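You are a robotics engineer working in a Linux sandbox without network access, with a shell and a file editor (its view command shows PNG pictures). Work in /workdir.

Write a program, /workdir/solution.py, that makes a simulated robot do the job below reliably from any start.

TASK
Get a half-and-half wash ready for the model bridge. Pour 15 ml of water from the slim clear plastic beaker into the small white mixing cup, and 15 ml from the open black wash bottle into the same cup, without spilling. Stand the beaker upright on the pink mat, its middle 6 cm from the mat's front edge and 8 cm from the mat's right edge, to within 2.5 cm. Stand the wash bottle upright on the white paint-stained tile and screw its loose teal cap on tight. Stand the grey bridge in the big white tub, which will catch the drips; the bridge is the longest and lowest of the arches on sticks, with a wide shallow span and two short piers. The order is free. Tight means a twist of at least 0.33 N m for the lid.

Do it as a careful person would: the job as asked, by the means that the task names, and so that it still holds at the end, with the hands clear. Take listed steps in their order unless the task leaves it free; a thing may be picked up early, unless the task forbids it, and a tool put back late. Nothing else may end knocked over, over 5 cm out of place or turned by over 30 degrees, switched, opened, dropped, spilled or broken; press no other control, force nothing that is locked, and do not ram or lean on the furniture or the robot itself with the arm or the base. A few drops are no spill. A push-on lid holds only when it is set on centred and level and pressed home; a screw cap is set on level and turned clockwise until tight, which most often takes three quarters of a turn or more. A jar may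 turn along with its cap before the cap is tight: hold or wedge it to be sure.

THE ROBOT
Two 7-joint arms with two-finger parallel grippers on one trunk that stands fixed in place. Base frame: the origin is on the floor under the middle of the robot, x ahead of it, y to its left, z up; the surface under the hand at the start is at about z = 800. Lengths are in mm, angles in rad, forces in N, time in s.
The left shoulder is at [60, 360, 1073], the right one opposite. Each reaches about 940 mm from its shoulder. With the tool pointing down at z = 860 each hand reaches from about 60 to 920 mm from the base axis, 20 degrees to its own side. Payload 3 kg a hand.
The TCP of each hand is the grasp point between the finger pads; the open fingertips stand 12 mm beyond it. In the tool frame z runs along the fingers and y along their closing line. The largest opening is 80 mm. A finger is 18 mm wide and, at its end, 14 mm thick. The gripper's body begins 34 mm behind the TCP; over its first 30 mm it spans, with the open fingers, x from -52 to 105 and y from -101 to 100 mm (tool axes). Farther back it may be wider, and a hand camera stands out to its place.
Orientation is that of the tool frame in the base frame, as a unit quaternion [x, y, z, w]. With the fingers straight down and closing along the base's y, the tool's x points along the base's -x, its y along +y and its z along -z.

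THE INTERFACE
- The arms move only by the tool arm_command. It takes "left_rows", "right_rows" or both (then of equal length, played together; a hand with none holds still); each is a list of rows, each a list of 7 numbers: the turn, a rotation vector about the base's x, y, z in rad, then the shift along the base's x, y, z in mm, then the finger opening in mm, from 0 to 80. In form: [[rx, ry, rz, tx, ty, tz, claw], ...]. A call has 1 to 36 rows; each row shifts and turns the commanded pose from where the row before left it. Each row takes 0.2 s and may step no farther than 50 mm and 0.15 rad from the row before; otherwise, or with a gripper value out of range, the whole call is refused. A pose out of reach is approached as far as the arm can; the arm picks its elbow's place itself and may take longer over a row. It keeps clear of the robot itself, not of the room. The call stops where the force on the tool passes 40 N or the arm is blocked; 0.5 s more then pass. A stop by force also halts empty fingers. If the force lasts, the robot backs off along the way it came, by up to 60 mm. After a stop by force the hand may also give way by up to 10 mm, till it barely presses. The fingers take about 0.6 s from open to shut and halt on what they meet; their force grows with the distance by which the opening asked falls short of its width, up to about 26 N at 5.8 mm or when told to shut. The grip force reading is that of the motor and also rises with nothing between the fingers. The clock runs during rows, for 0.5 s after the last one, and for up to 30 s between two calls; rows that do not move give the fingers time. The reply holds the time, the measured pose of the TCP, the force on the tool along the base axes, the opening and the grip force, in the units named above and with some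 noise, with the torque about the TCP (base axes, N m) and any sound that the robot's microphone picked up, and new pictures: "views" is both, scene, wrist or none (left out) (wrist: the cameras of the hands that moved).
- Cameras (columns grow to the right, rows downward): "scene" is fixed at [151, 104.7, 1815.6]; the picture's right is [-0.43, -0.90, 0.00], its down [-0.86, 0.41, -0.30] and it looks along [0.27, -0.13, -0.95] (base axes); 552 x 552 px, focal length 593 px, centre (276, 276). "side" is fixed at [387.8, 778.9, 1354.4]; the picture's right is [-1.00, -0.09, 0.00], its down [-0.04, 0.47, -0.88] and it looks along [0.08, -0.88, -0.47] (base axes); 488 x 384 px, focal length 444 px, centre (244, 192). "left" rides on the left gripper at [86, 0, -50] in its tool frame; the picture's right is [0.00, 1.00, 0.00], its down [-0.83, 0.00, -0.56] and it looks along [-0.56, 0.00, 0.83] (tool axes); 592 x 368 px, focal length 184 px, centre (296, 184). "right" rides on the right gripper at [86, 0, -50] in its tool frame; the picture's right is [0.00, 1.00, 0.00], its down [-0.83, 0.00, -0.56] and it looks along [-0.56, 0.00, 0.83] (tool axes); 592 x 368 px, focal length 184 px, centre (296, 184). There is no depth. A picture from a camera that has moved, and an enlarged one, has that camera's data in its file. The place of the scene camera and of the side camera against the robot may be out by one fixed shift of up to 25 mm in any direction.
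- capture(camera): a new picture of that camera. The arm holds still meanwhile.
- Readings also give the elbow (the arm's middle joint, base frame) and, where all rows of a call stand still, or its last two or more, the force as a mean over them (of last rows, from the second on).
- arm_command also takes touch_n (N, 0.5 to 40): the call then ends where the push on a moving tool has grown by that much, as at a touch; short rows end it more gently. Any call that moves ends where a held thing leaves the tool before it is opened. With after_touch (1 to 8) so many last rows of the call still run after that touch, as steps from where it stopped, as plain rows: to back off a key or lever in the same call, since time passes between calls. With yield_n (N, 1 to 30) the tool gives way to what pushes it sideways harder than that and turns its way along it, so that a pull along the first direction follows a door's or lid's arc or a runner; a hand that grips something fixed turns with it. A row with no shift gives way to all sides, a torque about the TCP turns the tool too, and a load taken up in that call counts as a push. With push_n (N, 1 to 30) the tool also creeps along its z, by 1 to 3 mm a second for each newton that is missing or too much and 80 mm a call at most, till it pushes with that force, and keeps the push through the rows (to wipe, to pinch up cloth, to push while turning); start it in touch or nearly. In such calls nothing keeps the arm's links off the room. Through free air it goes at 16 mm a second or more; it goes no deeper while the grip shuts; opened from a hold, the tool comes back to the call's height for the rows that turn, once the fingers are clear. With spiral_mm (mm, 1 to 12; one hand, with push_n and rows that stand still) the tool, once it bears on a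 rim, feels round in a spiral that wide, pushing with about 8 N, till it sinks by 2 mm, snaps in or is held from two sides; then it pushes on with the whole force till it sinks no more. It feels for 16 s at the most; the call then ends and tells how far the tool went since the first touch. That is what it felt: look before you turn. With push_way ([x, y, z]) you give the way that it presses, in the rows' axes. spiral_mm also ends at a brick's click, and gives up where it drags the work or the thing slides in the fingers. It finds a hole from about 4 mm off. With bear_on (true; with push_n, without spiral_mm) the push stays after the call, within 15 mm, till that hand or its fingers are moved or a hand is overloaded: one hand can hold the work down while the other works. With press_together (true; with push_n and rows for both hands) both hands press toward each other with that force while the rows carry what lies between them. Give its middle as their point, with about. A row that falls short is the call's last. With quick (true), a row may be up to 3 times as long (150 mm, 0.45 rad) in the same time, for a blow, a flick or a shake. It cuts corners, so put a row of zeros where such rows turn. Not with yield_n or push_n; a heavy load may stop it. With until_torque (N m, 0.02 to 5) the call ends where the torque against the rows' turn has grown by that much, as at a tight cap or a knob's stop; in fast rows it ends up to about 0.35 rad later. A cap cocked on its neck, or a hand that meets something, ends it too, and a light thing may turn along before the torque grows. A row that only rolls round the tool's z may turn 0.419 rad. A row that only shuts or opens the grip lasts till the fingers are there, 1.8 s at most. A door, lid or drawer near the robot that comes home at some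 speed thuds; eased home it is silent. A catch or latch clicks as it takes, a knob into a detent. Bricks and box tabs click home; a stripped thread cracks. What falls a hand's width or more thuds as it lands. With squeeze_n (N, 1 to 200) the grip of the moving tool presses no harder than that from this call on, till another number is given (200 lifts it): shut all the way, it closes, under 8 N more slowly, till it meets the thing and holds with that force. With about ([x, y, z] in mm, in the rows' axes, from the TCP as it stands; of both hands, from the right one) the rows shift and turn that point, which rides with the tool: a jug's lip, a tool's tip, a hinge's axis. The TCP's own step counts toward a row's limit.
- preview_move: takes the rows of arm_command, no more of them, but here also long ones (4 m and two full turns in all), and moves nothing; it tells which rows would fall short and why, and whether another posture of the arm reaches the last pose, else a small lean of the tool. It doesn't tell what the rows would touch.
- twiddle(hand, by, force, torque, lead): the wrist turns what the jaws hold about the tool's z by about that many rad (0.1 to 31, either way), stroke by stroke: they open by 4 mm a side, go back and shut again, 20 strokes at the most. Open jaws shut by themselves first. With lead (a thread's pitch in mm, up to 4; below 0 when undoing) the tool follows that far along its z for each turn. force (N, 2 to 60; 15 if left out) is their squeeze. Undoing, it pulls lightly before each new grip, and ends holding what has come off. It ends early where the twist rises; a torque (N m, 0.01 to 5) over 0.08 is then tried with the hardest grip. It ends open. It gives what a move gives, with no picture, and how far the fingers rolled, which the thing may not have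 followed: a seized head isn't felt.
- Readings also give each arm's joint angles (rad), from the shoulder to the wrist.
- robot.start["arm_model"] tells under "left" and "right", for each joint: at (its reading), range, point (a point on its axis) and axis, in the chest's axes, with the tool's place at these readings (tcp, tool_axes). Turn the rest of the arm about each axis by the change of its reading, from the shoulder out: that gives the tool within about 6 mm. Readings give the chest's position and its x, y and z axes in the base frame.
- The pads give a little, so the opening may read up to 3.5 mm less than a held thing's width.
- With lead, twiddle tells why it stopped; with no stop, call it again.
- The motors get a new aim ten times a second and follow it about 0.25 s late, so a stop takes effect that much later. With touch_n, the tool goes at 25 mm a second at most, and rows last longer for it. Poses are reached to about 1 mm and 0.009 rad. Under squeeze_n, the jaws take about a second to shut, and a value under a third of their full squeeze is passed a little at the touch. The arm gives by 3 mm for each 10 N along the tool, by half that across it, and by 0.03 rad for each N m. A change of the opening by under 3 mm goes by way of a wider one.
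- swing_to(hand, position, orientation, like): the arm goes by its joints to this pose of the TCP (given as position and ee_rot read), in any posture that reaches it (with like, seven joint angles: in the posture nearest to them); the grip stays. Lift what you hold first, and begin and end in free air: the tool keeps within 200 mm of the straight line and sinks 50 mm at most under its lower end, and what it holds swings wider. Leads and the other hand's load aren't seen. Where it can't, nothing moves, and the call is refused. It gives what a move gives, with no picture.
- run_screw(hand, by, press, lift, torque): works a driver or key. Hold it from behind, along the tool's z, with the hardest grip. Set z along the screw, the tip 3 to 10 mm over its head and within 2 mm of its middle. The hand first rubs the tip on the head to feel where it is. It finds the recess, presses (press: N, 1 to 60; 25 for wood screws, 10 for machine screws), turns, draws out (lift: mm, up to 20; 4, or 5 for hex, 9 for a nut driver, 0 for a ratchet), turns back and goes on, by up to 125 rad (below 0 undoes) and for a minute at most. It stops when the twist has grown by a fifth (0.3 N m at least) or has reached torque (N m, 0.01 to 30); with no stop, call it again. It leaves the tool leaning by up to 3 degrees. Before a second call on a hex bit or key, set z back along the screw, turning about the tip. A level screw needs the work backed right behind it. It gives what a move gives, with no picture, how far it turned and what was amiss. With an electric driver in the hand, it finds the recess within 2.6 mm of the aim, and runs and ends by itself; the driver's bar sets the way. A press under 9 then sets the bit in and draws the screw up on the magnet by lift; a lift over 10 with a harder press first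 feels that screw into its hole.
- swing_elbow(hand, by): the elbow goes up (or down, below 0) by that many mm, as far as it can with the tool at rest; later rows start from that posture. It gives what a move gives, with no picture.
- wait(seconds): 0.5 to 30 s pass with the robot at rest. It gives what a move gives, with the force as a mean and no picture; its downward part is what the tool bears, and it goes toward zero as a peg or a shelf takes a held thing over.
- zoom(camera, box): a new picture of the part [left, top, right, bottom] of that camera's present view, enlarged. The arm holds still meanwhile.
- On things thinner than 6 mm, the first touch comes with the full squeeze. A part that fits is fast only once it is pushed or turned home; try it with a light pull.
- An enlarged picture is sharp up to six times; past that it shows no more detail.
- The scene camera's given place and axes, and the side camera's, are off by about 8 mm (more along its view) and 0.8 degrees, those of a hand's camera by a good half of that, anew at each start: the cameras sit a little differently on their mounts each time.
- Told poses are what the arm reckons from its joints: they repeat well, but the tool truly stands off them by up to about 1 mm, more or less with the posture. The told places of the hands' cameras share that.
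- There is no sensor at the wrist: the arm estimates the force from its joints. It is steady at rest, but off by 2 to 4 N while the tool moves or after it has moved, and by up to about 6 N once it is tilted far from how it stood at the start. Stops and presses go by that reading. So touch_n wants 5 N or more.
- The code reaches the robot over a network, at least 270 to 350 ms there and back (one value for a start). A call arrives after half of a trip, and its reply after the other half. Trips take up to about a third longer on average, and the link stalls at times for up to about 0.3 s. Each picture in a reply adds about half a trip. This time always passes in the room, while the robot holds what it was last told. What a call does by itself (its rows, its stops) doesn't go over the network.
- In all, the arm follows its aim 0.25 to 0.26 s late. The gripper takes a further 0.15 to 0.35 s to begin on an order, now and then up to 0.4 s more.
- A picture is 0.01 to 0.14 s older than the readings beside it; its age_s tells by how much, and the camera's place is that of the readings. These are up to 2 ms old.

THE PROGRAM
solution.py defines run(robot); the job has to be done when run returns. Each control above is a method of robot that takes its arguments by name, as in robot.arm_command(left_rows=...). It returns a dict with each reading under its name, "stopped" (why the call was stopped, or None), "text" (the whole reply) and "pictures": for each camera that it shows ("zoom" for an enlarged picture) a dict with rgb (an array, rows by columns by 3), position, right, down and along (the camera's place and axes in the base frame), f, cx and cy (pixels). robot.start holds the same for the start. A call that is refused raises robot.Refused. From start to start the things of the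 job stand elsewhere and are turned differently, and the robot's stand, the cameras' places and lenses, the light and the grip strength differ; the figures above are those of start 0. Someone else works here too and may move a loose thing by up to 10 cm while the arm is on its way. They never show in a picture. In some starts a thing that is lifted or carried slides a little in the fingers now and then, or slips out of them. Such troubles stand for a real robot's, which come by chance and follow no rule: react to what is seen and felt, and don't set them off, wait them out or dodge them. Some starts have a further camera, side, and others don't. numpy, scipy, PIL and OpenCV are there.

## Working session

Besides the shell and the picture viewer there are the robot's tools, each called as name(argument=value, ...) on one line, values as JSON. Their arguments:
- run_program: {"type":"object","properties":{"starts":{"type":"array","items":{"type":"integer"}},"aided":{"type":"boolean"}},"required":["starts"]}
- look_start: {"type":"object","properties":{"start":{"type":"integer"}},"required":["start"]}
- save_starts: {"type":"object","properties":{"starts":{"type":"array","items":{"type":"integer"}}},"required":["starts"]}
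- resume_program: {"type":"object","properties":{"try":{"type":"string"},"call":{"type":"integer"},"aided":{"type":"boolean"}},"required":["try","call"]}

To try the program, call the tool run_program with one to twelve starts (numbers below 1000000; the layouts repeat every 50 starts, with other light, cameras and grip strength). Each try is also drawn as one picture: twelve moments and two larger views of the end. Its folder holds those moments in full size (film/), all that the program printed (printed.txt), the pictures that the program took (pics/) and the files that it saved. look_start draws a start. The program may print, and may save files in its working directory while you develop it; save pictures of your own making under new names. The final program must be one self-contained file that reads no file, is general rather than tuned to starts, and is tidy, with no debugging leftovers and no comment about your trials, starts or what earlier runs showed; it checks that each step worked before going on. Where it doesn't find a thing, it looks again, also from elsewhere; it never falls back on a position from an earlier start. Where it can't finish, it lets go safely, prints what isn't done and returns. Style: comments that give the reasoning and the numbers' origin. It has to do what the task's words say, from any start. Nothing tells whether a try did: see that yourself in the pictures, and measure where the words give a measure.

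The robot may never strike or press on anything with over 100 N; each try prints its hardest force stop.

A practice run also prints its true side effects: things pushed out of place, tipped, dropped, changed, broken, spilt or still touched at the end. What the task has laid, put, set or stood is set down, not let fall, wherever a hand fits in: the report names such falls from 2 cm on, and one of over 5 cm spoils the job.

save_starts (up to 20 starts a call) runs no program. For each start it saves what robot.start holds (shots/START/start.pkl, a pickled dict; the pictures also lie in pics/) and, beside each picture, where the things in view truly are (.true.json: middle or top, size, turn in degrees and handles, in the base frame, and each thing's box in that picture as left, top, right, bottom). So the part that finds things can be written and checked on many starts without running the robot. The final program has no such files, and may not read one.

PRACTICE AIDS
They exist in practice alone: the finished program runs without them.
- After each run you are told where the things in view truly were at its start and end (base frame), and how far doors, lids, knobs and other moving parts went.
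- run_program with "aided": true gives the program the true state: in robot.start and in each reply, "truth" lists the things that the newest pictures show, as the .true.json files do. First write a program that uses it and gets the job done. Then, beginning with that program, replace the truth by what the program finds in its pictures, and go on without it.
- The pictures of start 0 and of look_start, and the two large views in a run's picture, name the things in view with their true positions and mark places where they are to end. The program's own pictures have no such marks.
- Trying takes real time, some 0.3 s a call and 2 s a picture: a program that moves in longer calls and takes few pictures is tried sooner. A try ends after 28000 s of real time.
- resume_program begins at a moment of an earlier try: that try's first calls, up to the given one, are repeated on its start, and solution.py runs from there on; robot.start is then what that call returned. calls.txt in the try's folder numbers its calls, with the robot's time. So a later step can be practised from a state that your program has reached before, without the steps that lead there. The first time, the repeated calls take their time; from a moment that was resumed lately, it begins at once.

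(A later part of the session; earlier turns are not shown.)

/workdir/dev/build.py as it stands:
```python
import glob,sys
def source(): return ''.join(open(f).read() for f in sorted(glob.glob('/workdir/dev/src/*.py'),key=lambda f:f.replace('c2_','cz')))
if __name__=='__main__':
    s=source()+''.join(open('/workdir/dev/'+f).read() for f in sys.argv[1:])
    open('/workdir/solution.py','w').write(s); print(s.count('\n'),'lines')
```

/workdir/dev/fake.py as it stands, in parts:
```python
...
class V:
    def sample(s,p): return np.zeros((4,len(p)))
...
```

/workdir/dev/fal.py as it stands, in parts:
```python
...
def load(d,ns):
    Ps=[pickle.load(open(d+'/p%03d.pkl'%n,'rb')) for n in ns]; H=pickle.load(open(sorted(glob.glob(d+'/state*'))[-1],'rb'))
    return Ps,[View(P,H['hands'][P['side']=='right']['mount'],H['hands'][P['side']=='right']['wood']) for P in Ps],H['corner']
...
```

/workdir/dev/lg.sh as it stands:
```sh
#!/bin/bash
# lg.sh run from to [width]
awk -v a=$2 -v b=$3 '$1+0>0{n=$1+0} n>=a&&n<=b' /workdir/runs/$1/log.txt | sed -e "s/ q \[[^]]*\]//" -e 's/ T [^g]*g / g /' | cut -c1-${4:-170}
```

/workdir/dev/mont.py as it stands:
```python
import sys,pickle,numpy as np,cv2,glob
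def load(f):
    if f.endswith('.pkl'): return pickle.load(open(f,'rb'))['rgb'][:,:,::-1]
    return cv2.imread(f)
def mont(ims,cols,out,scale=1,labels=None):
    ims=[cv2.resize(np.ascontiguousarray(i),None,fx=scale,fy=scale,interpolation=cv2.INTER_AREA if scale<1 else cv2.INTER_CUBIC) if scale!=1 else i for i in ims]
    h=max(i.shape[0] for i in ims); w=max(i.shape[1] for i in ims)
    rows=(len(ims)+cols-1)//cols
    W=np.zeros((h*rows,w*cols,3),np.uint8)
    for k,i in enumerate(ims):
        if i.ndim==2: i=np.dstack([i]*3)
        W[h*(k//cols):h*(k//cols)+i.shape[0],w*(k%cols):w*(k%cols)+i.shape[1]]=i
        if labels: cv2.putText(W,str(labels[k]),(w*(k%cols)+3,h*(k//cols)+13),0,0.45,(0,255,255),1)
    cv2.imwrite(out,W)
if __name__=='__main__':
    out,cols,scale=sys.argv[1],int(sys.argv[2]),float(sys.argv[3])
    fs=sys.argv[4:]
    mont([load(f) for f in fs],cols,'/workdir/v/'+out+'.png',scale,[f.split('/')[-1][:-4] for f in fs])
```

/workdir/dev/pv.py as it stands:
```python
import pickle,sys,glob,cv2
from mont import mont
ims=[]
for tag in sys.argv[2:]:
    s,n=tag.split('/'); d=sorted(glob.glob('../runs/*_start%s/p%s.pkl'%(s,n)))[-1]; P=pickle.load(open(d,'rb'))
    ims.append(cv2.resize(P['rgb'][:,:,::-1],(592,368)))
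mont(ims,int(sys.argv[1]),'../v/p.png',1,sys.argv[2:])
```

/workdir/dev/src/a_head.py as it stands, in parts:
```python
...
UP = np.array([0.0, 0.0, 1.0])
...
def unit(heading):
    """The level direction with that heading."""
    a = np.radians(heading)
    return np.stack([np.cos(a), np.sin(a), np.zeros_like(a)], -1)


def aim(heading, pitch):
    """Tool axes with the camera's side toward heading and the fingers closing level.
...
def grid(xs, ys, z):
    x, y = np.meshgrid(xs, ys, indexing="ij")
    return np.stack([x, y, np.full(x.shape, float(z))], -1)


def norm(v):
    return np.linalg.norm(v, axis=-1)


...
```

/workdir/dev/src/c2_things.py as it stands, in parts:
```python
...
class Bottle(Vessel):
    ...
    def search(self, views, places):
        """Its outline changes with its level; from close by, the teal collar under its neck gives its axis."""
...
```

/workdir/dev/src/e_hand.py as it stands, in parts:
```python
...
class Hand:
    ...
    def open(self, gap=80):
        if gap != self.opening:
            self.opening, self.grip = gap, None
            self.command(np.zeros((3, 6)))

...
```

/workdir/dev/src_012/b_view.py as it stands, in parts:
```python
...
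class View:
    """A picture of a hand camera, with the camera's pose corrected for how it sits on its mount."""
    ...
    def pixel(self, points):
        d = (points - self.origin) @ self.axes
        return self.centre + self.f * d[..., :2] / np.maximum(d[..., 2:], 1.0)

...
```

```bash
cd /workdir/dev; bash lg.sh 024_start181 30 94 190 | grep -v "plan \|search" | cut -c1-175
```

```text
30 take/look/picture r 
31 fetch/take/go r 67.8 [493.4, 20.1, 855.0] F [-0.9, 0.7, 0.4] g 80.0 0.0 
32 fetch/take/shut r 69.9 [493.4, 20.0, 855.0] F [-2.3, 0.6, 0.3] g 43.2 45.0 
33 fetch/take/go r 72.3 [493.4, 19.9, 960.1] F [-1.0, -1.7, -1.5] g 43.2 45.4  BOTTLE[494  17 950]9.0/0
34 pour_wash/pour/go r 76.5 [468.8, -311.2, 960.3] F [-2.5, 0.5, -0.3] g 43.2 44.8  BOTTLE[ 467 -313  950]-51.0/0
35 pour_wash/pour/go r 79.1 [465.9, -315.6, 955.0] F [-2.8, 0.0, -0.6] g 43.2 45.3  BOTTLE[ 469 -313  945]-50.0/40
36 pour/look/picture r  HELD [-0.2  0.4 -0.4] tilt 40/40
37 pour_wash/pour/go r 81.9 [465.2, -315.4, 871.3] F [-1.6, 0.1, -0.8] g 43.2 44.8  BOTTLE[ 468 -312  861]-50.0/40
38 pour/look/picture r  HELD [-0.3 -0.4 -0.8] tilt 40/40
39 pour_wash/pour r 89.5 [464.3, -315.1, 870.0] F [-1.7, -0.6, -0.8] g 43.2 44.7 
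40 pour_wash/pour/close_up r  HELD [-0.2 -0.2 -0.4] tilt 40/40
41 pour_wash/pour r 97.1 [464.8, -315.8, 870.2] F [-1.9, -0.4, -2.4] g 43.0 45.1 
42 pour_wash/pour/close_up r  HELD [-0.2  0.3 -0.7] tilt 40/40
43 pour_wash/pour r 104.7 [464.0, -314.5, 870.6] F [-0.3, -0.2, -0.3] g 43.0 44.9  BOTTLE[ 467 -311  861]-50.0/40
44 pour_wash/pour/close_up r  HELD [-0.9 -0.4 -0.4] tilt 40/40
45 pour_wash/pour r 112.3 [465.5, -315.4, 870.8] F [-1.2, 0.7, -1.2] g 43.0 44.5 
46 pour_wash/pour/close_up r  HELD [-0.4 -0.6 -0.3] tilt 40/40
47 pour_wash/pour/go r 114.7 [464.7, -315.7, 955.3] F [-0.4, -0.2, -1.4] g 43.0 44.9  BOTTLE[ 468 -312  945]-50.0/40
48 pour_wash/pour/go r 117.4 [469.9, -310.7, 959.7] F [-2.3, -0.5, -0.5] g 43.0 44.7  BOTTLE[ 468 -312  949]-52.0/0
49 pour_wash/set_down/go r 120.8 [469.4, 3.9, 960.2] F [-1.7, -2.2, -1.9] g 42.6 42.8  BOTTLE[469   1 949]-10.0/0
50 pour_wash/set_down/lower r 127.5 [468.8, 4.1, 855.7] F [-1.8, -0.9, 1.1] g 42.6 42.9 stopped in row 29 (right hand): touch BOTTLE[468   1 845]-10.0/0
51 pour_wash/set_down/open r 129.4 [468.8, 4.1, 855.7] F [-2.0, -0.6, 0.5] g 79.6 0.0 
52 pour_wash/set_down/go r 131.5 [469.2, 3.7, 959.6] F [-2.1, -0.8, 0.8] g 79.6 0.0 
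53 park/swing/swing r 134.0 [514.5, -385.6, 1204.1] F [-2.4, -0.2, 0.7] g 79.6 0.1 
54 park/swing/swing r 136.2 [249.8, -680.4, 1099.5] F [-1.5, 1.0, 0.7] g 79.6 0.1 
-- pour_wash 54 136.2
55 take/swing/swing r 140.3 [510.2, -481.8, 944.8] F [-3.4, -0.1, 1.4] g 79.6 0.1 
56 fetch/take/go r 141.8 [509.9, -482.0, 944.8] F [-2.4, 0.1, 1.8] g 79.6 0.1 
57 take/look/picture r 
58 fetch/take/go r 144.1 [484.5, -474.4, 889.7] F [-2.4, 0.0, 1.4] g 79.6 0.1 
59 take/look/picture r 
60 fetch/take/go r 146.7 [441.8, -462.8, 855.2] F [-1.8, 1.3, 1.5] g 79.6 0.1 
61 fetch/take/shut r 148.8 [441.8, -462.8, 855.5] F [-1.7, 1.4, 1.7] g 54.0 44.7 
62 fetch/take/go r 151.2 [441.9, -462.4, 959.2] F [-2.5, 0.0, -1.3] g 54.9 44.6  BEAKER[ 438 -460  915]-33.0/2
63 pour_water/pour/go r 153.7 [469.8, -393.8, 960.0] F [-2.2, -0.8, -0.1] g 54.9 45.0  BEAKER[ 467 -390  916]-62.0/2
64 pour_water/pour/go r 156.2 [464.4, -388.3, 960.4] F [-2.6, 2.3, -1.2] g 54.9 45.4  BEAKER[ 478 -400  920]-65.0/30
65 pour/look/picture r  HELD [  1.4  -1.  -25. ] tilt 30/30
66 pour_water/pour/go r 159.1 [465.1, -388.8, 882.7] F [-8.7, 2.8, 26.4] g 54.9 45.2  BEAKER[ 478 -401  843]-65.0/29
67 pour_water/pour/go r 160.6 [466.4, -387.6, 877.6] F [-6.9, 5.0, 32.8] g 54.7 45.0  BEAKER[ 478 -400  843]-67.0/31
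68 pour/look/picture r  HELD [ -0.8   0.9 -19.6] tilt 32/30
69 pour_water/pour r 168.2 [463.1, -387.5, 871.6] F [-7.0, 6.5, 23.2] g 54.5 45.1  BEAKER[ 478 -404  842]-72.0/42 CUP[ 427 -349  821]-102.0/0
70 pour_water/pour/close_up r  HELD [ -7.9   1.1 -17.9] tilt 43/30
71 pour_water/pour r 175.8 [465.2, -390.1, 870.6] F [-2.2, 2.9, 7.3] g 54.2 45.1  BEAKER[ 480 -407  842]-72.0/44
72 pour_water/pour/close_up r  HELD [ -8.6   1.5 -17.1] tilt 45/30
73 pour_water/pour r 183.4 [464.0, -388.4, 872.0] F [-2.4, -0.1, 0.9] g 54.1 45.2  BEAKER[ 479 -406  844]-73.0/44
74 pour_water/pour/close_up r  HELD [ -9.8   1.9 -16.8] tilt 44/29
75 pour_water/pour r 191.1 [465.1, -388.3, 875.3] F [-2.9, 1.0, -0.3] g 54.1 44.7  BEAKER[ 481 -406  847]-73.0/45
76 pour_water/pour/close_up r  HELD [ -9.6   1.3 -17.6] tilt 45/31
77 pour_water/pour r 198.6 [464.9, -388.2, 874.9] F [-1.6, 0.7, 1.0] g 54.1 45.3 
78 pour_water/pour/close_up r  HELD [ -9.8   1.8 -16.9] tilt 45/30
79 pour_water/pour r 206.2 [464.8, -388.0, 874.9] F [-0.4, 1.9, 1.5] g 53.8 44.3  BEAKER[ 478 -403  846]-75.0/42
80 pour_water/pour/close_up r  HELD [ -6.4   1.2 -16.1] tilt 42/30
81 pour_water/pour r 213.9 [464.7, -388.5, 875.6] F [-1.5, 0.4, 1.0] g 53.8 44.5 
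82 pour_water/pour/close_up r  HELD [ -6.5   1.5 -16.9] tilt 42/30
83 pour_water/pour r 221.5 [465.4, -388.6, 874.8] F [-2.0, 0.4, 0.3] g 53.8 44.2  BEAKER[ 478 -404  846]-75.0/43
84 pour_water/pour/close_up r  HELD [ -6.3   1.9 -16. ] tilt 43/30
85 pour_water/pour/go r 223.9 [464.1, -388.1, 959.5] F [0.1, 0.6, 0.4] g 53.8 44.5  BEAKER[ 477 -404  930]-75.0/43
86 pour_water/pour/go r 226.4 [468.5, -393.4, 960.1] F [-1.5, 1.4, 2.5] g 53.8 44.4  BEAKER[ 470 -397  925]-68.0/13
87 recover/go r 228.0 [468.6, -393.4, 959.9] F [-2.8, 0.7, 2.5] g 53.8 43.6 
88 recover/set_down/go r 231.8 [378.7, -49.2, 960.6] F [-1.7, 0.6, 1.9] g 53.8 44.8  BEAKER[377 -53 925]-113.0/13
89 recover/set_down/lower r 237.5 [379.4, -49.3, 875.7] F [-2.8, 2.3, 2.4] g 53.8 44.6 stopped in row 24 (right hand): touch BEAKER[378 -53 840]-113.0/13
90 let_go/go l 239.0 [249.9, 679.8, 1100.0] F [1.6, -0.2, -0.9] g 80.0 0.1 
91 let_go/lower r 240.4 [379.3, -49.4, 875.7] F [-2.6, -0.2, 1.7] g 53.8 44.2 stopped in row 2 (right hand): touch
92 let_go/open r 242.2 [379.3, -49.3, 875.7] F [-2.8, 1.6, 1.8] g 79.8 0.0  BEAKER[375 -61 836]-113.0/0
93 let_go/go r 243.7 [379.3, -49.3, 875.8] F [-2.0, 0.3, 0.6] g 79.8 0.0 
```

```bash
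cd /workdir/dev; bash lg.sh 024_start192 80 112 220 | grep -v "plan \|search \(tub\|tile\|cup\|beaker\)" | cut -c1-200
```

```text
80 fetch/take/open l 197.2 [412.1, 212.6, 939.5] F [0.0, 0.9, 0.4] g 62.0 0.0 
81 fetch/take/go l 198.6 [411.3, 212.3, 939.3] F [-0.5, 0.7, 0.5] g 62.0 0.1 
82 take/look/picture l 
    search cap 1 25 [369.6 169.9 800. ] 0 1.00 err [-0.4 -0.1]
83 fetch/take/go l 200.9 [408.1, 208.2, 889.9] F [-0.5, 2.6, -0.7] g 62.0 0.0 
84 take/look/picture l 
    search cap 1 25 [369.6 169.9 800. ] 0 1.00 err [-0.4 -0.1]
85 fetch/take/go l 204.1 [369.8, 170.4, 814.4] F [1.1, 1.9, 1.1] g 62.0 0.1 
86 fetch/take/shut l 206.2 [369.9, 170.5, 814.4] F [0.1, 2.4, 1.3] g 32.8 30.7 
87 fetch/take/go l 208.8 [369.6, 169.7, 939.6] F [-1.0, 2.0, 1.5] g 32.8 30.2  CAP[369 170 933]-90.0/0
88 close_bottle/start_thread/go l 212.3 [453.9, -190.4, 939.0] F [-0.6, 1.3, 1.2] g 32.2 29.6  CAP[ 453 -191  927]-85.0/0
89 start_thread/look/picture l  HELD [ 1.  -0.2 -5.5] tilt 0/-0
    search bottle 1 25 [ 404.5 -240.9  800. ] 0 1.00 err [ 0.5 -0.9]
90 start_thread/seat/go l 214.8 [403.4, -240.3, 916.4] F [0.6, 1.3, 0.2] g 32.2 29.9  CAP[ 403 -240  905]-86.0/1
91 start_thread/seat/go l 217.4 [396.7, -248.5, 916.1] F [1.1, 0.6, 0.9] g 32.2 29.5  CAP[ 399 -246  905]-84.0/17
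92 close_bottle/start_thread/seat l 222.1 [403.8, -241.7, 909.5] F [-1.4, 1.0, 15.4] g 32.2 29.7  BOTTLE[ 406 -240  845]109.0/2 CAP[ 403 -242  898]-86.0/0
93 start_thread/seat/lower l 223.6 [403.7, -241.5, 909.3] F [0.7, 0.9, 1.4] g 32.2 30.1 stopped in row 3 (left hand): touch BOTTLE[ 405 -240  845]109.0/0 CAP[ 403 -242  898]-86.0/1
94 start_thread/seat/go l 225.0 [405.9, -241.7, 916.8] F [-0.5, 0.8, 0.4] g 32.2 30.0  CAP[ 405 -242  905]-85.0/1
95 start_thread/seat/go l 227.1 [398.6, -248.8, 915.8] F [0.6, 0.0, 1.4] g 32.2 30.0  CAP[ 400 -247  905]-84.0/17
96 close_bottle/start_thread/seat l 231.8 [404.9, -244.2, 909.5] F [-3.0, 0.9, 13.8] g 32.2 30.4  BOTTLE[ 406 -240  845]109.0/2 CAP[ 405 -244  898]-86.0/1
97 start_thread/seat/lower l 233.3 [404.6, -243.8, 909.3] F [1.0, -0.3, 0.2] g 32.2 30.0 stopped in row 3 (left hand): touch BOTTLE[ 405 -240  845]109.0/0
98 start_thread/seat/go l 234.8 [401.9, -238.7, 916.4] F [-1.3, 2.0, 0.3] g 32.2 30.1  CAP[ 402 -239  905]-85.0/1
99 start_thread/seat/go l 236.8 [395.1, -245.5, 915.6] F [0.5, 0.7, 0.8] g 32.2 29.9  CAP[ 397 -244  905]-84.0/17
100 close_bottle/start_thread/seat l 241.5 [401.9, -238.7, 901.8] F [0.6, 0.4, 1.2] g 32.2 30.4  BOTTLE[ 404 -239  846]109.0/2 CAP[ 402 -239  890]-86.0/1
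101 start_thread/seat/lower l 243.1 [401.9, -239.1, 900.1] F [-2.2, 0.7, 0.5] g 32.2 29.8 stopped in row 3 (left hand): touch BOTTLE[ 402 -239  845]109.0/1
102 start_thread/seat/go l 244.6 [403.8, -240.2, 916.7] F [-1.3, 0.7, -0.3] g 32.2 30.3  BOTTLE[ 404 -240  862]110.0/1 CAP[ 403 -240  905]-85.0/1
103 start_thread/seat/go l 246.7 [396.6, -247.4, 915.9] F [-1.9, 1.0, -0.1] g 32.2 30.7  BOTTLE[ 407 -237  863]111.0/17 CAP[ 398 -245  905]-84.0/17
104 close_bottle/start_thread/seat l 251.4 [403.5, -240.6, 901.4] F [0.3, 1.0, 1.3] g 32.2 30.0  BOTTLE[ 404 -240  846]109.0/2 CAP[ 403 -241  890]-86.0/2
105 start_thread/seat/lower l 252.9 [403.8, -240.1, 900.3] F [1.4, 0.9, 2.5] g 32.2 30.0 stopped in row 3 (left hand): touch BOTTLE[ 404 -240  845]109.0/1 CAP[ 404 -240  889]-86.0/1
106 recover/go l 254.9 [403.2, -240.5, 959.6] F [-0.9, 1.6, -1.4] g 32.2 30.0  BOTTLE[ 404 -240  905]109.0/1 CAP[ 403 -241  948]-86.0/1
107 recover/set_down/go l 261.1 [463.1, 179.8, 920.9] F [0.6, 0.8, -1.3] g 32.2 29.9  BOTTLE[463 179 866]-26.0/1 CAP[463 180 910]139.0/1
108 recover/set_down/lower l 263.4 [463.6, 179.8, 900.0] F [0.2, 1.6, 1.4] g 32.2 30.2 stopped in row 8 (left hand): touch BOTTLE[463 179 845]-25.0/1 CAP[463 180 889]139.0/1
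109 let_go/lower l 264.8 [463.9, 180.0, 900.0] F [0.0, 1.4, -0.7] g 32.2 29.8 stopped in row 3 (left hand): touch BOTTLE[464 180 845]-25.0/0 CAP[464 180 889]139.0/0
110 let_go/open l 267.0 [463.9, 179.7, 899.9] F [0.3, 1.2, -0.3] g 80.0 0.1  BOTTLE[472 180 845]-26.0/0 CAP[472 180 888]139.0/0
111 let_go/go l 268.5 [463.1, 180.0, 899.9] F [0.7, 2.5, 1.0] g 80.0 0.0 
112 let_go/go r 270.0 [249.8, -680.1, 1100.5] F [0.8, -1.1, -0.2] g 80.0 0.1 
```

```bash
cd /workdir/dev; for s in 180 182 187 192; do grep "HELD" ../runs/024_start$s/log.txt | grep "look/picture" | cut -d' ' -f1 | tr '\n' ' '; echo; done; cat ../runs/0{16,20,21,24}_*/log.txt 2>/dev/null | grep -c HELD; for r in ../runs/0{14,15,16,20,21,24}_*; do grep -H HELD $r/log.txt 2>/dev/null | sed 's/.*runs.//' | python3 -c "
import sys,re
for l in sys.stdin:
    m=re.search(r'HELD \[([^]]*)\] tilt (\S+)/(\S+)',l); v=[float(x) for x in m[1].split()]
    if ('bridge' not in l and (abs(v[2])>2.6 or ('pour' in l and (abs(v[0])>2.5 or abs(float(m[2])-abs(float(m[3])))>2.5)))) and '181' not in l: print(l.strip()[:130])
"; done
```

```text
36 38 64 66 91 132 170 
37 39 62 64 103 143 179 
37 39 61 63 87 128 167 
37 39 63 65 89 
467
024_start184/log.txt:37 pour/look/picture r  HELD [ 1.5  0.2 -1. ] tilt 36/40
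024_start184/log.txt:39 pour/look/picture r  HELD [ 1.1  0.4 -0.7] tilt 36/40
024_start184/log.txt:41 pour_wash/pour/close_up r  HELD [ 1.6  0.1 -0.5] tilt 36/40
024_start184/log.txt:43 pour_wash/pour/close_up r  HELD [ 1.6  0.3 -0.8] tilt 36/40
024_start184/log.txt:45 pour_wash/pour/close_up r  HELD [ 1.7  0.4 -1.5] tilt 36/40
024_start188/log.txt:67 pour_water/pour/close_up r  HELD [0.8 0.1 3.8] tilt 27/30
024_start188/log.txt:69 pour_water/pour/close_up r  HELD [0.3 0.3 3.1] tilt 26/30
024_start188/log.txt:71 pour_water/pour/close_up r  HELD [0.6 0.3 3.6] tilt 27/30
024_start188/log.txt:73 pour_water/pour/close_up r  HELD [0.3 0.6 3.8] tilt 26/30
024_start188/log.txt:134 close_bottle/look/picture l  HELD [ 0.8 -0.3 -2.9] tilt 1/-0
024_start192/log.txt:89 start_thread/look/picture l  HELD [ 1.  -0.2 -5.5] tilt 0/-0
```

```bash
cd /workdir/dev; python3 pv.py 3 181/065 180/064 182/064 181/036 184/037 187/039 192/089 180/091 187/087
```

```text
(no output)
```

View /workdir/v/p.png

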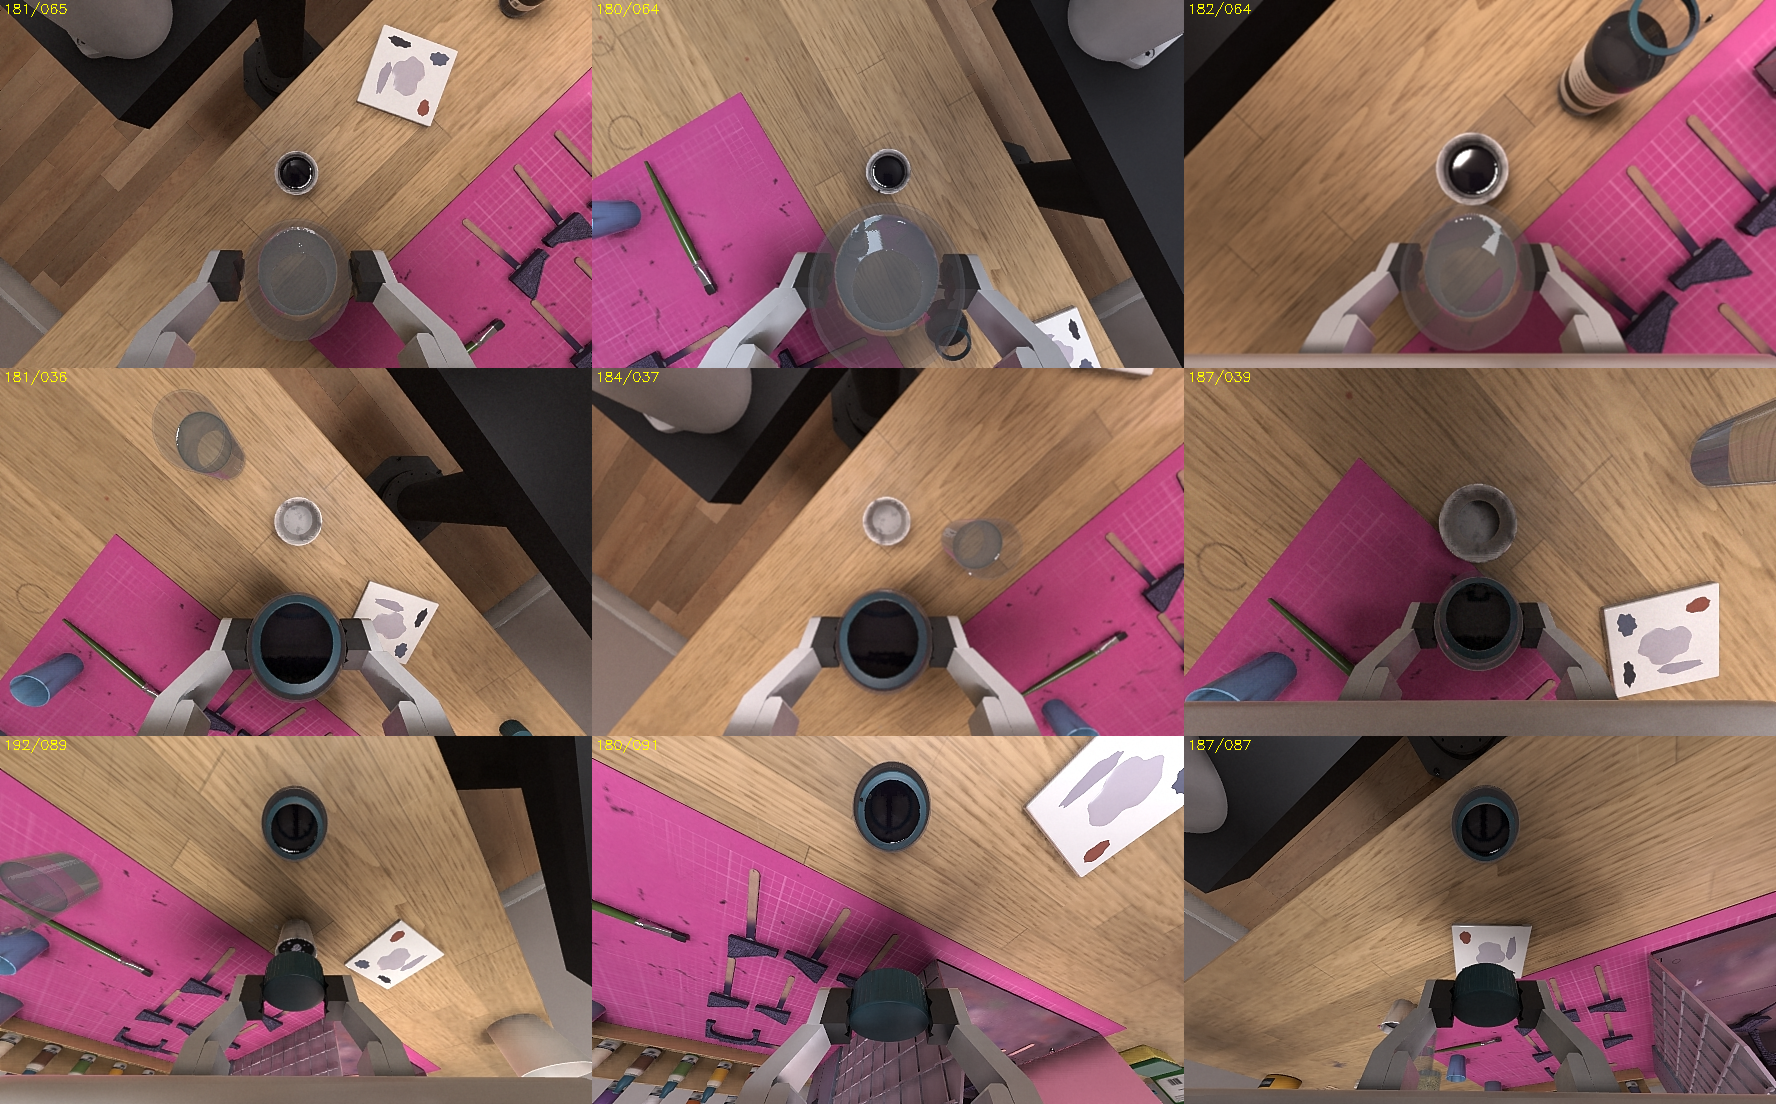

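```bash
cd /workdir/dev; bash lg.sh 024_start188 58 69 200 | grep -v "plan \|search"; bash lg.sh 024_start184 33 37 200 | grep -v "plan \|search"; for s in 181 184 188 192; do echo $s; grep HELD ../runs/024_start$s/log.txt | grep -v "pour" | cut -c1-100; done
```

```text
58 fetch/take/go r 137.3 [449.7, -427.5, 854.3] F [0.4, -1.1, 2.7] g 79.5 0.1 
59 fetch/take/shut r 139.4 [449.7, -427.5, 854.4] F [0.5, -1.2, 2.1] g 54.0 27.6 
60 fetch/take/go r 141.8 [450.5, -427.4, 960.8] F [0.2, -1.5, -0.7] g 54.0 27.7  BEAKER[ 448 -425  942]-32.0/1
61 pour_water/pour/go r 144.1 [401.6, -334.5, 959.1] F [1.7, -3.3, -0.1] g 54.0 27.9  BEAKER[ 399 -333  941]-17.0/1
62 pour_water/pour/go r 146.6 [395.1, -331.8, 960.7] F [0.7, -2.4, -1.1] g 54.0 27.3  BEAKER[ 401 -335  943]-15.0/30
63 pour/look/picture r  HELD [-0.4 -0.3  0.2] tilt 30/30
64 pour_water/pour/go r 149.6 [394.5, -329.7, 874.8] F [0.9, -2.1, 0.9] g 54.0 27.6  BEAKER[ 400 -333  858]-15.0/30
65 pour/look/picture r  HELD [-0.7  0.2  1.1] tilt 30/30
66 pour_water/pour r 157.2 [395.7, -331.1, 875.2] F [-0.8, -1.1, 0.5] g 53.7 27.1  BEAKER[ 399 -333  860]-15.0/27
67 pour_water/pour/close_up r  HELD [0.8 0.1 3.8] tilt 27/30
68 pour_water/pour r 164.8 [395.3, -331.4, 874.6] F [-0.1, -1.1, -1.4] g 53.7 26.8  BEAKER[ 399 -334  859]-15.0/26
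69 pour_water/pour/close_up r  HELD [0.3 0.3 3.1] tilt 26/30
33 fetch/take/shut r 68.2 [338.2, -164.7, 854.6] F [-1.7, 0.4, -0.6] g 42.2 24.5 
34 fetch/take/go r 70.6 [338.6, -165.2, 959.3] F [-2.4, 0.5, -1.1] g 42.2 24.7  BOTTLE[ 337 -169  949]-31.0/1
35 pour_wash/pour/go r 76.2 [412.6, -358.9, 960.0] F [2.2, -2.0, 0.7] g 42.2 24.3  BOTTLE[ 409 -355  949]-150.0/4
36 pour_wash/pour/go r 78.8 [408.9, -353.6, 955.6] F [0.7, -0.9, -0.2] g 42.2 24.7  BOTTLE[ 411 -356  944]-147.0/36
37 pour/look/picture r  HELD [ 1.5  0.2 -1. ] tilt 36/40
181
184
91 start_thread/look/picture l  HELD [ 1.2  0.8 -0.1] tilt 0/-0
99 close_bottle/start_thread/picture l  HELD [ 2.  -1.3 -0.3] tilt 0/0
132 close_bottle/look/picture l  HELD [ 0.9 -0.7  0.5] tilt 1/0
168 stand_bridge/look/picture l  HELD [-0.6  1.7 -0.4] tilt 5/-0
170 stand_bridge/tub_mouth/picture l  HELD [-1.   0.3 -4.9] tilt 66/57
188
94 start_thread/look/picture l  HELD [ 1.6 -0.1 -1.9] tilt 1/-0
102 close_bottle/start_thread/picture l  HELD [ 1.3 -0.5 -2.4] tilt 0/-0
134 close_bottle/look/picture l  HELD [ 0.8 -0.3 -2.9] tilt 1/-0
173 stand_bridge/look/picture l  HELD [-0.   0.4 -2. ] tilt 5/-0
175 stand_bridge/tub_mouth/picture l  HELD [-1.1  2.  -0.9] tilt 60/57
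192
89 start_thread/look/picture l  HELD [ 1.  -0.2 -5.5] tilt 0/-0
```

```bash
cd /workdir/dev; cat > held.py <<'E'
import pickle,glob,sys,re
from build import source
exec(source())
np.set_printoptions(precision=2,suppress=True,linewidth=200)
def cases(name,pat='0[12][0-9]_*',where='look'):
    for d in sorted(glob.glob('../runs/'+pat)):
        try: L=open(d+'/log.txt').readlines()
        except OSError: continue
        for l in L:
            if 'HELD' in l and 'picture' in l:
                n=int(l.split()[0])
                try: P=pickle.load(open(d+'/p%03d.pkl'%n,'rb'))
                except OSError: continue
                if not P.get('grip') or P['grip'][0]!=name: continue
                s=P['side']; v=View(P,P['mount'],P['wood'],P['state'][s+'_finger_gap'])
                p=np.array(P['state'][s+'_position']); M=Rotation.from_quat(P['state'][s+'_ee_rot']).as_matrix()
                _,pt,pitch,turn,_=P['grip']
                m=re.search(r'HELD \[([^]]*)\] tilt (\S+)/(\S+)',l)
                yield d[-3:]+'/%03d'%n,v,(lambda x,p=p,M=M,pt=pt,A=aim(turn,pitch):p+(x-pt)@A@M.T),np.array(m[1].split(),float),float(m[2])-abs(float(m[3])),pitch
if __name__=='__main__':
    rows=[];tags=[]
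    for name,r,h in (('beaker',27.5,72),('bottle',14,90)):
        ims=[]
        for tag,v,W,true,dt,pitch in list(cases(name,'024*'))[::2]:
            rr=np.arange(.5,1.5,.01)[:,None,None]*r; a=unit(np.arange(0,360,2))
            L,B,K,F=v.sample(W(rr*a+h*UP))
            ims.append(np.vstack([cv2.applyColorMap(np.uint8(np.clip(x,0,1)*255),cv2.COLORMAP_TURBO) for x in ((L-2.5)/3,(B+.1)/(.7 if name=='beaker' else 1.4))])); tags.append(tag)
        rows+=ims
    from mont import mont
    mont(rows,10,'../v/c.png',1,tags)
E
python3 held.py
```

```text
(no output)
```

View /workdir/v/c.png

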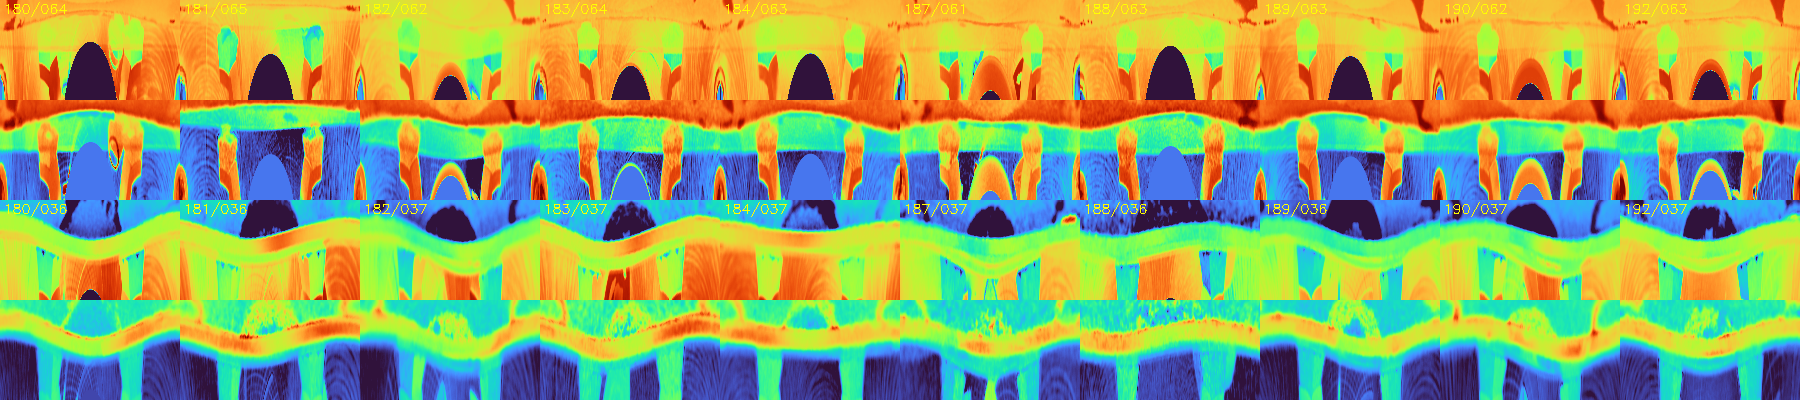

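```bash
cd /workdir/dev; cat > held2.py <<'E'
from held import *
import time
for name,r,h,step in (('beaker',27.5,72,.12),('bottle',14,90,.3)):
    out=[]
    for tag,v,W,true,dt,pitch in cases(name):
        ways=unit(np.arange(0,360,4)); best=np.zeros(3)
        for p,reach,n in ((1,1,8),(.25,.5,4)):
            s=p*np.arange(-n,n+1); sh=best+np.stack(np.meshgrid(s,s[n-1:n+2]*(1 if p==1 else 2),s),-1).reshape(-1,3)
            i,o=[v.sample(W(sh[:,None]+h*UP+(r+e)*ways)) for e in (-reach,reach)]
            w=i[3]*o[3]; sc=(np.clip((i[1]-o[1])/step,-.3,1.5)*w).sum(1)/w.sum(1); best=sh[sc.argmax()]
            if p==1: m=sc.max()
        B=v.sample(W(h*UP+.85*r*ways)); bare=((B[1]<.07)*B[3]).sum()/B[3].sum()
        out.append([*(best-true),m,bare,pitch])
        if m<.7 or bare>.05 or norm(best)>3 or norm(true)>2 or abs(dt)>2: print(name,tag,best,true,dt,'%.2f %.2f'%(m,bare),pitch)
    out=np.array(out); print(name,len(out),np.percentile(out,[0,5,50,95,100],axis=0),sep='\n')
E
python3 held2.py | cut -c1-120 | tail -70
```

```text
 [-5.03 -0.2  -3.73  1.43  0.   62.  ]
 [-0.68  1.43  6.54  1.5   0.   65.15]
 [ 0.6   1.8  21.85  1.5   1.   71.  ]]
bottle 103/035 [-4.75 -1.    8.5 ] [ 0.5 -0.3 -1.6] 0.0 1.50 0.00 62
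bottle 103/037 [-4.  -0.5  7. ] [ 0.4  0.1 -1.2] 1.0 1.50 0.00 62
bottle 111/035 [-3.   0.5 -1.5] [-0.   0.3 -0.6] -1.0 1.50 0.08 62
bottle 122/064 [-4.   -1.5   8.75] [ 1.7 -0.2  0.4] 1.0 1.50 0.00 62
bottle 122/066 [-2.25 -1.5   5.  ] [ 1.4 -0.3  0.2] 1.0 1.39 0.00 62
bottle 152/036 [-3.   -0.5   6.75] [ 1.3  0.4 -0.4] 0.0 1.50 0.00 62
bottle 152/038 [-3.25 -0.5   8.  ] [1.2 0.3 0.2] 0.0 1.50 0.00 62
bottle 154/036 [-3.25  0.5   7.5 ] [ 1.3  0.2 -0.1] 0.0 1.50 0.00 62
bottle 154/038 [-1.25  1.5   6.  ] [ 0.8 -0.2 -0.1] 0.0 1.49 0.00 62
bottle 155/036 [-4.  -0.5  7. ] [0.5 0.1 0.1] 0.0 1.50 0.00 62
bottle 155/038 [-4.5 -0.5  9. ] [0.5 0.  0.7] 0.0 1.50 0.00 62
bottle 156/037 [-3.5 -0.5  9. ] [ 0.2 -0.2 -0.2] 0.0 1.50 0.00 62
bottle 156/039 [-3.5 -0.5  8. ] [ 0.1 -0.4 -0.3] 0.0 1.50 0.00 62
bottle 158/036 [-2.25 -0.5   6.75] [2.1 0.1 0.6] -1.0 1.50 0.00 62
bottle 158/038 [-1.25  0.    8.25] [2.  0.5 0.7] 0.0 1.50 0.00 62
bottle 159/036 [-4.5  0.5  8. ] [-0.2  0.4 -0.4] 0.0 1.50 0.00 62
bottle 159/038 [-2.75  0.5   7.75] [ 0.6  0.2 -0.3] 0.0 1.50 0.00 62
bottle 159/041 [-1.75  0.5   7.  ] [-0.3  0.4 -0.7] 0.0 1.14 0.00 62
bottle 162/035 [-4.5 -0.5  9. ] [-1.1 -0.5 -0.5] 0.0 1.50 0.00 62
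bottle 164/038 [-4.25  1.    7.  ] [ 0.2 -0.1 -0. ] 0.0 1.24 0.00 62
bottle 164/043 [-1.25  0.    6.  ] [ 0.9 -0.5 -0.1] 0.0 1.11 0.00 62
bottle 164/046 [-1.5   0.5   5.25] [ 0.8 -0.4 -0.4] 0.0 1.11 0.00 62
bottle 165/036 [-5.   -1.5   8.75] [ 0.3  0.8 -0.2] 0.0 1.50 0.00 62
bottle 165/038 [-4.75 -1.    8.  ] [0.9 0.4 0.3] 1.0 1.50 0.00 62
bottle 166/037 [-3.75 -1.    8.25] [ 0.  -0.4  0.8] 0.0 1.43 0.00 62
bottle 169/035 [-3.5   0.    5.25] [0.8 0.6 0.1] 0.0 1.44 0.00 62
bottle 169/037 [-3.25  0.5   5.  ] [ 0.1 -0.3 -0.4] 0.0 1.47 0.00 62
bottle 170/037 [-3.5  1.5  9. ] [-0.6  0.1 -0.2] 0.0 1.50 0.00 62
bottle 170/039 [-2.25  1.    9.  ] [-0.8  0.   0.4] 1.0 1.50 0.00 62
bottle 171/036 [-4.   -0.5   8.75] [ 1.   0.6 -0.4] 0.0 1.50 0.00 62
bottle 171/038 [-3.25 -1.    8.  ] [ 1.8  0.3 -0.4] 0.0 1.48 0.00 62
bottle 173/037 [-4.25  0.5   8.75] [ 0.2  0.  -0.6] 0.0 1.50 0.00 62
bottle 173/039 [-3.75  0.5   8.  ] [ 0.7  0.4 -0.3] 0.0 1.45 0.00 62
bottle 174/103 [-5.    0.5   8.75] [-1.5 -0.2 -0.6] 0.0 1.50 0.00 62
bottle 174/105 [-4.25  0.    7.  ] [-1.4 -0.8 -0.2] 0.0 1.50 0.00 62
bottle 175/037 [-1.75 -0.5   7.5 ] [ 2.  -0.3 -0.2] 0.0 1.50 0.00 62
bottle 175/039 [-2.  -0.5  9. ] [ 1.   0.1 -0.2] 0.0 1.50 0.00 62
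bottle 176/037 [-3.  -0.5  7. ] [1.1 0.6 0.1] 0.0 1.50 0.00 62
bottle 176/039 [-2.75 -0.5   8.  ] [ 0.9  0.  -0.1] 0.0 1.50 0.00 62
bottle 177/037 [-5.  -0.5  8. ] [-0.2 -0.4 -0.2] 0.0 1.50 0.00 62
bottle 177/039 [-4.5 -0.5  9. ] [ 0.1  0.2 -0.2] 0.0 1.50 0.00 62
bottle 178/037 [-4.   -0.5   6.75] [ 1.6 -0.6 -1. ] 0.0 1.50 0.00 62
bottle 178/039 [-4.25 -1.    7.75] [ 1.5  0.2 -0.8] 0.0 1.49 0.00 62
bottle 179/039 [-2.5  1.  -1.5] [-1.1  0.1  0. ] 0.0 1.50 0.00 62
bottle 180/036 [-5.  -0.5  8.5] [-0.6  0.4 -0.4] 0.0 1.50 0.00 62
bottle 180/038 [-3.25  0.5   6.25] [-1.  -0.5  0.5] 0.0 1.50 0.00 62
bottle 181/036 [-3.25 -0.5   6.75] [-0.2  0.4 -0.4] 0.0 1.50 0.00 62
bottle 181/038 [-3.25 -0.5   7.75] [-0.3 -0.4 -0.8] 0.0 1.50 0.00 62
bottle 182/037 [-4.5 -1.   7. ] [-0.6  0.  -1.2] -1.0 1.50 0.00 62
bottle 182/039 [-3.5 -0.5  8.5] [-0.8 -0.4 -0.8] 0.0 1.42 0.00 62
bottle 183/037 [-4.   0.5  9. ] [ 0.4 -0.4 -0.1] 0.0 1.50 0.00 62
bottle 183/039 [-3.25  0.5   7.  ] [ 0.1 -0.5 -0.2] 0.0 1.50 0.00 62
bottle 184/037 [-3.25 -0.5   6.5 ] [ 1.5  0.2 -1. ] -4.0 1.50 0.00 62
bottle 184/039 [-3.25 -0.5   6.75] [ 1.1  0.4 -0.7] -4.0 1.50 0.00 62
bottle 188/036 [-1.25 -0.5   6.5 ] [ 0.3 -0.  -0.2] 0.0 1.50 0.00 62
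bottle 188/038 [-2. -1.  9.] [ 0.7 -0.  -0.6] 0.0 1.50 0.00 62
bottle 189/036 [-4.25 -1.    8.75] [ 0.3 -0.7  0.2] 0.0 1.50 0.00 62
bottle 189/038 [-4.25 -0.5   8.5 ] [ 0.4 -0.   0.6] 0.0 1.50 0.00 62
bottle 192/037 [-4.25 -0.5   8.  ] [-0.8  0.3 -0.3] 0.0 1.50 0.00 62
bottle 192/039 [-4.5 -0.5  9. ] [-0.7  0.3  0.2] 0.0 1.50 0.00 62
bottle
71
[[-5.75 -2.3  -2.3   1.11  0.   62.  ]
 [-5.45 -1.3  -1.18  1.18  0.   62.  ]
 [-3.65 -0.3   7.7   1.5   0.   62.  ]
 [-1.05  1.    9.35  1.5   0.   62.  ]
 [ 0.7   1.7  10.1   1.5   0.08 62.  ]]
```

```bash
cd /workdir/dev; cat > held3.py <<'E'
from held import *
from mont import mont
ims=[];tags=[]
for name,r,h in (('bottle',14,90),('beaker',27.5,72)):
  for tag,v,W,true,dt,pitch in list(cases(name,'024*'))[0:20:3][:6]:
    g=np.linspace(-1.4*r,1.4*r,300); pts=W(grid(-g,g,h)); uv=v.pixel(pts).astype(np.float32)
    im=np.clip(cv2.remap(v.rgb,uv,None,cv2.INTER_CUBIC)[:,:,::-1]*1.5,0,255).astype(np.uint8).copy()
    for a in range(0,360,20): cv2.circle(im,tuple(np.int32(150+150/1.4*unit(a)[:2])),1,(0,0,255),-1)
    ims.append(im); tags.append(tag)
mont(ims,6,'../v/c.png',1,tags)
E
python3 held3.py
```

```text
(no output)
```

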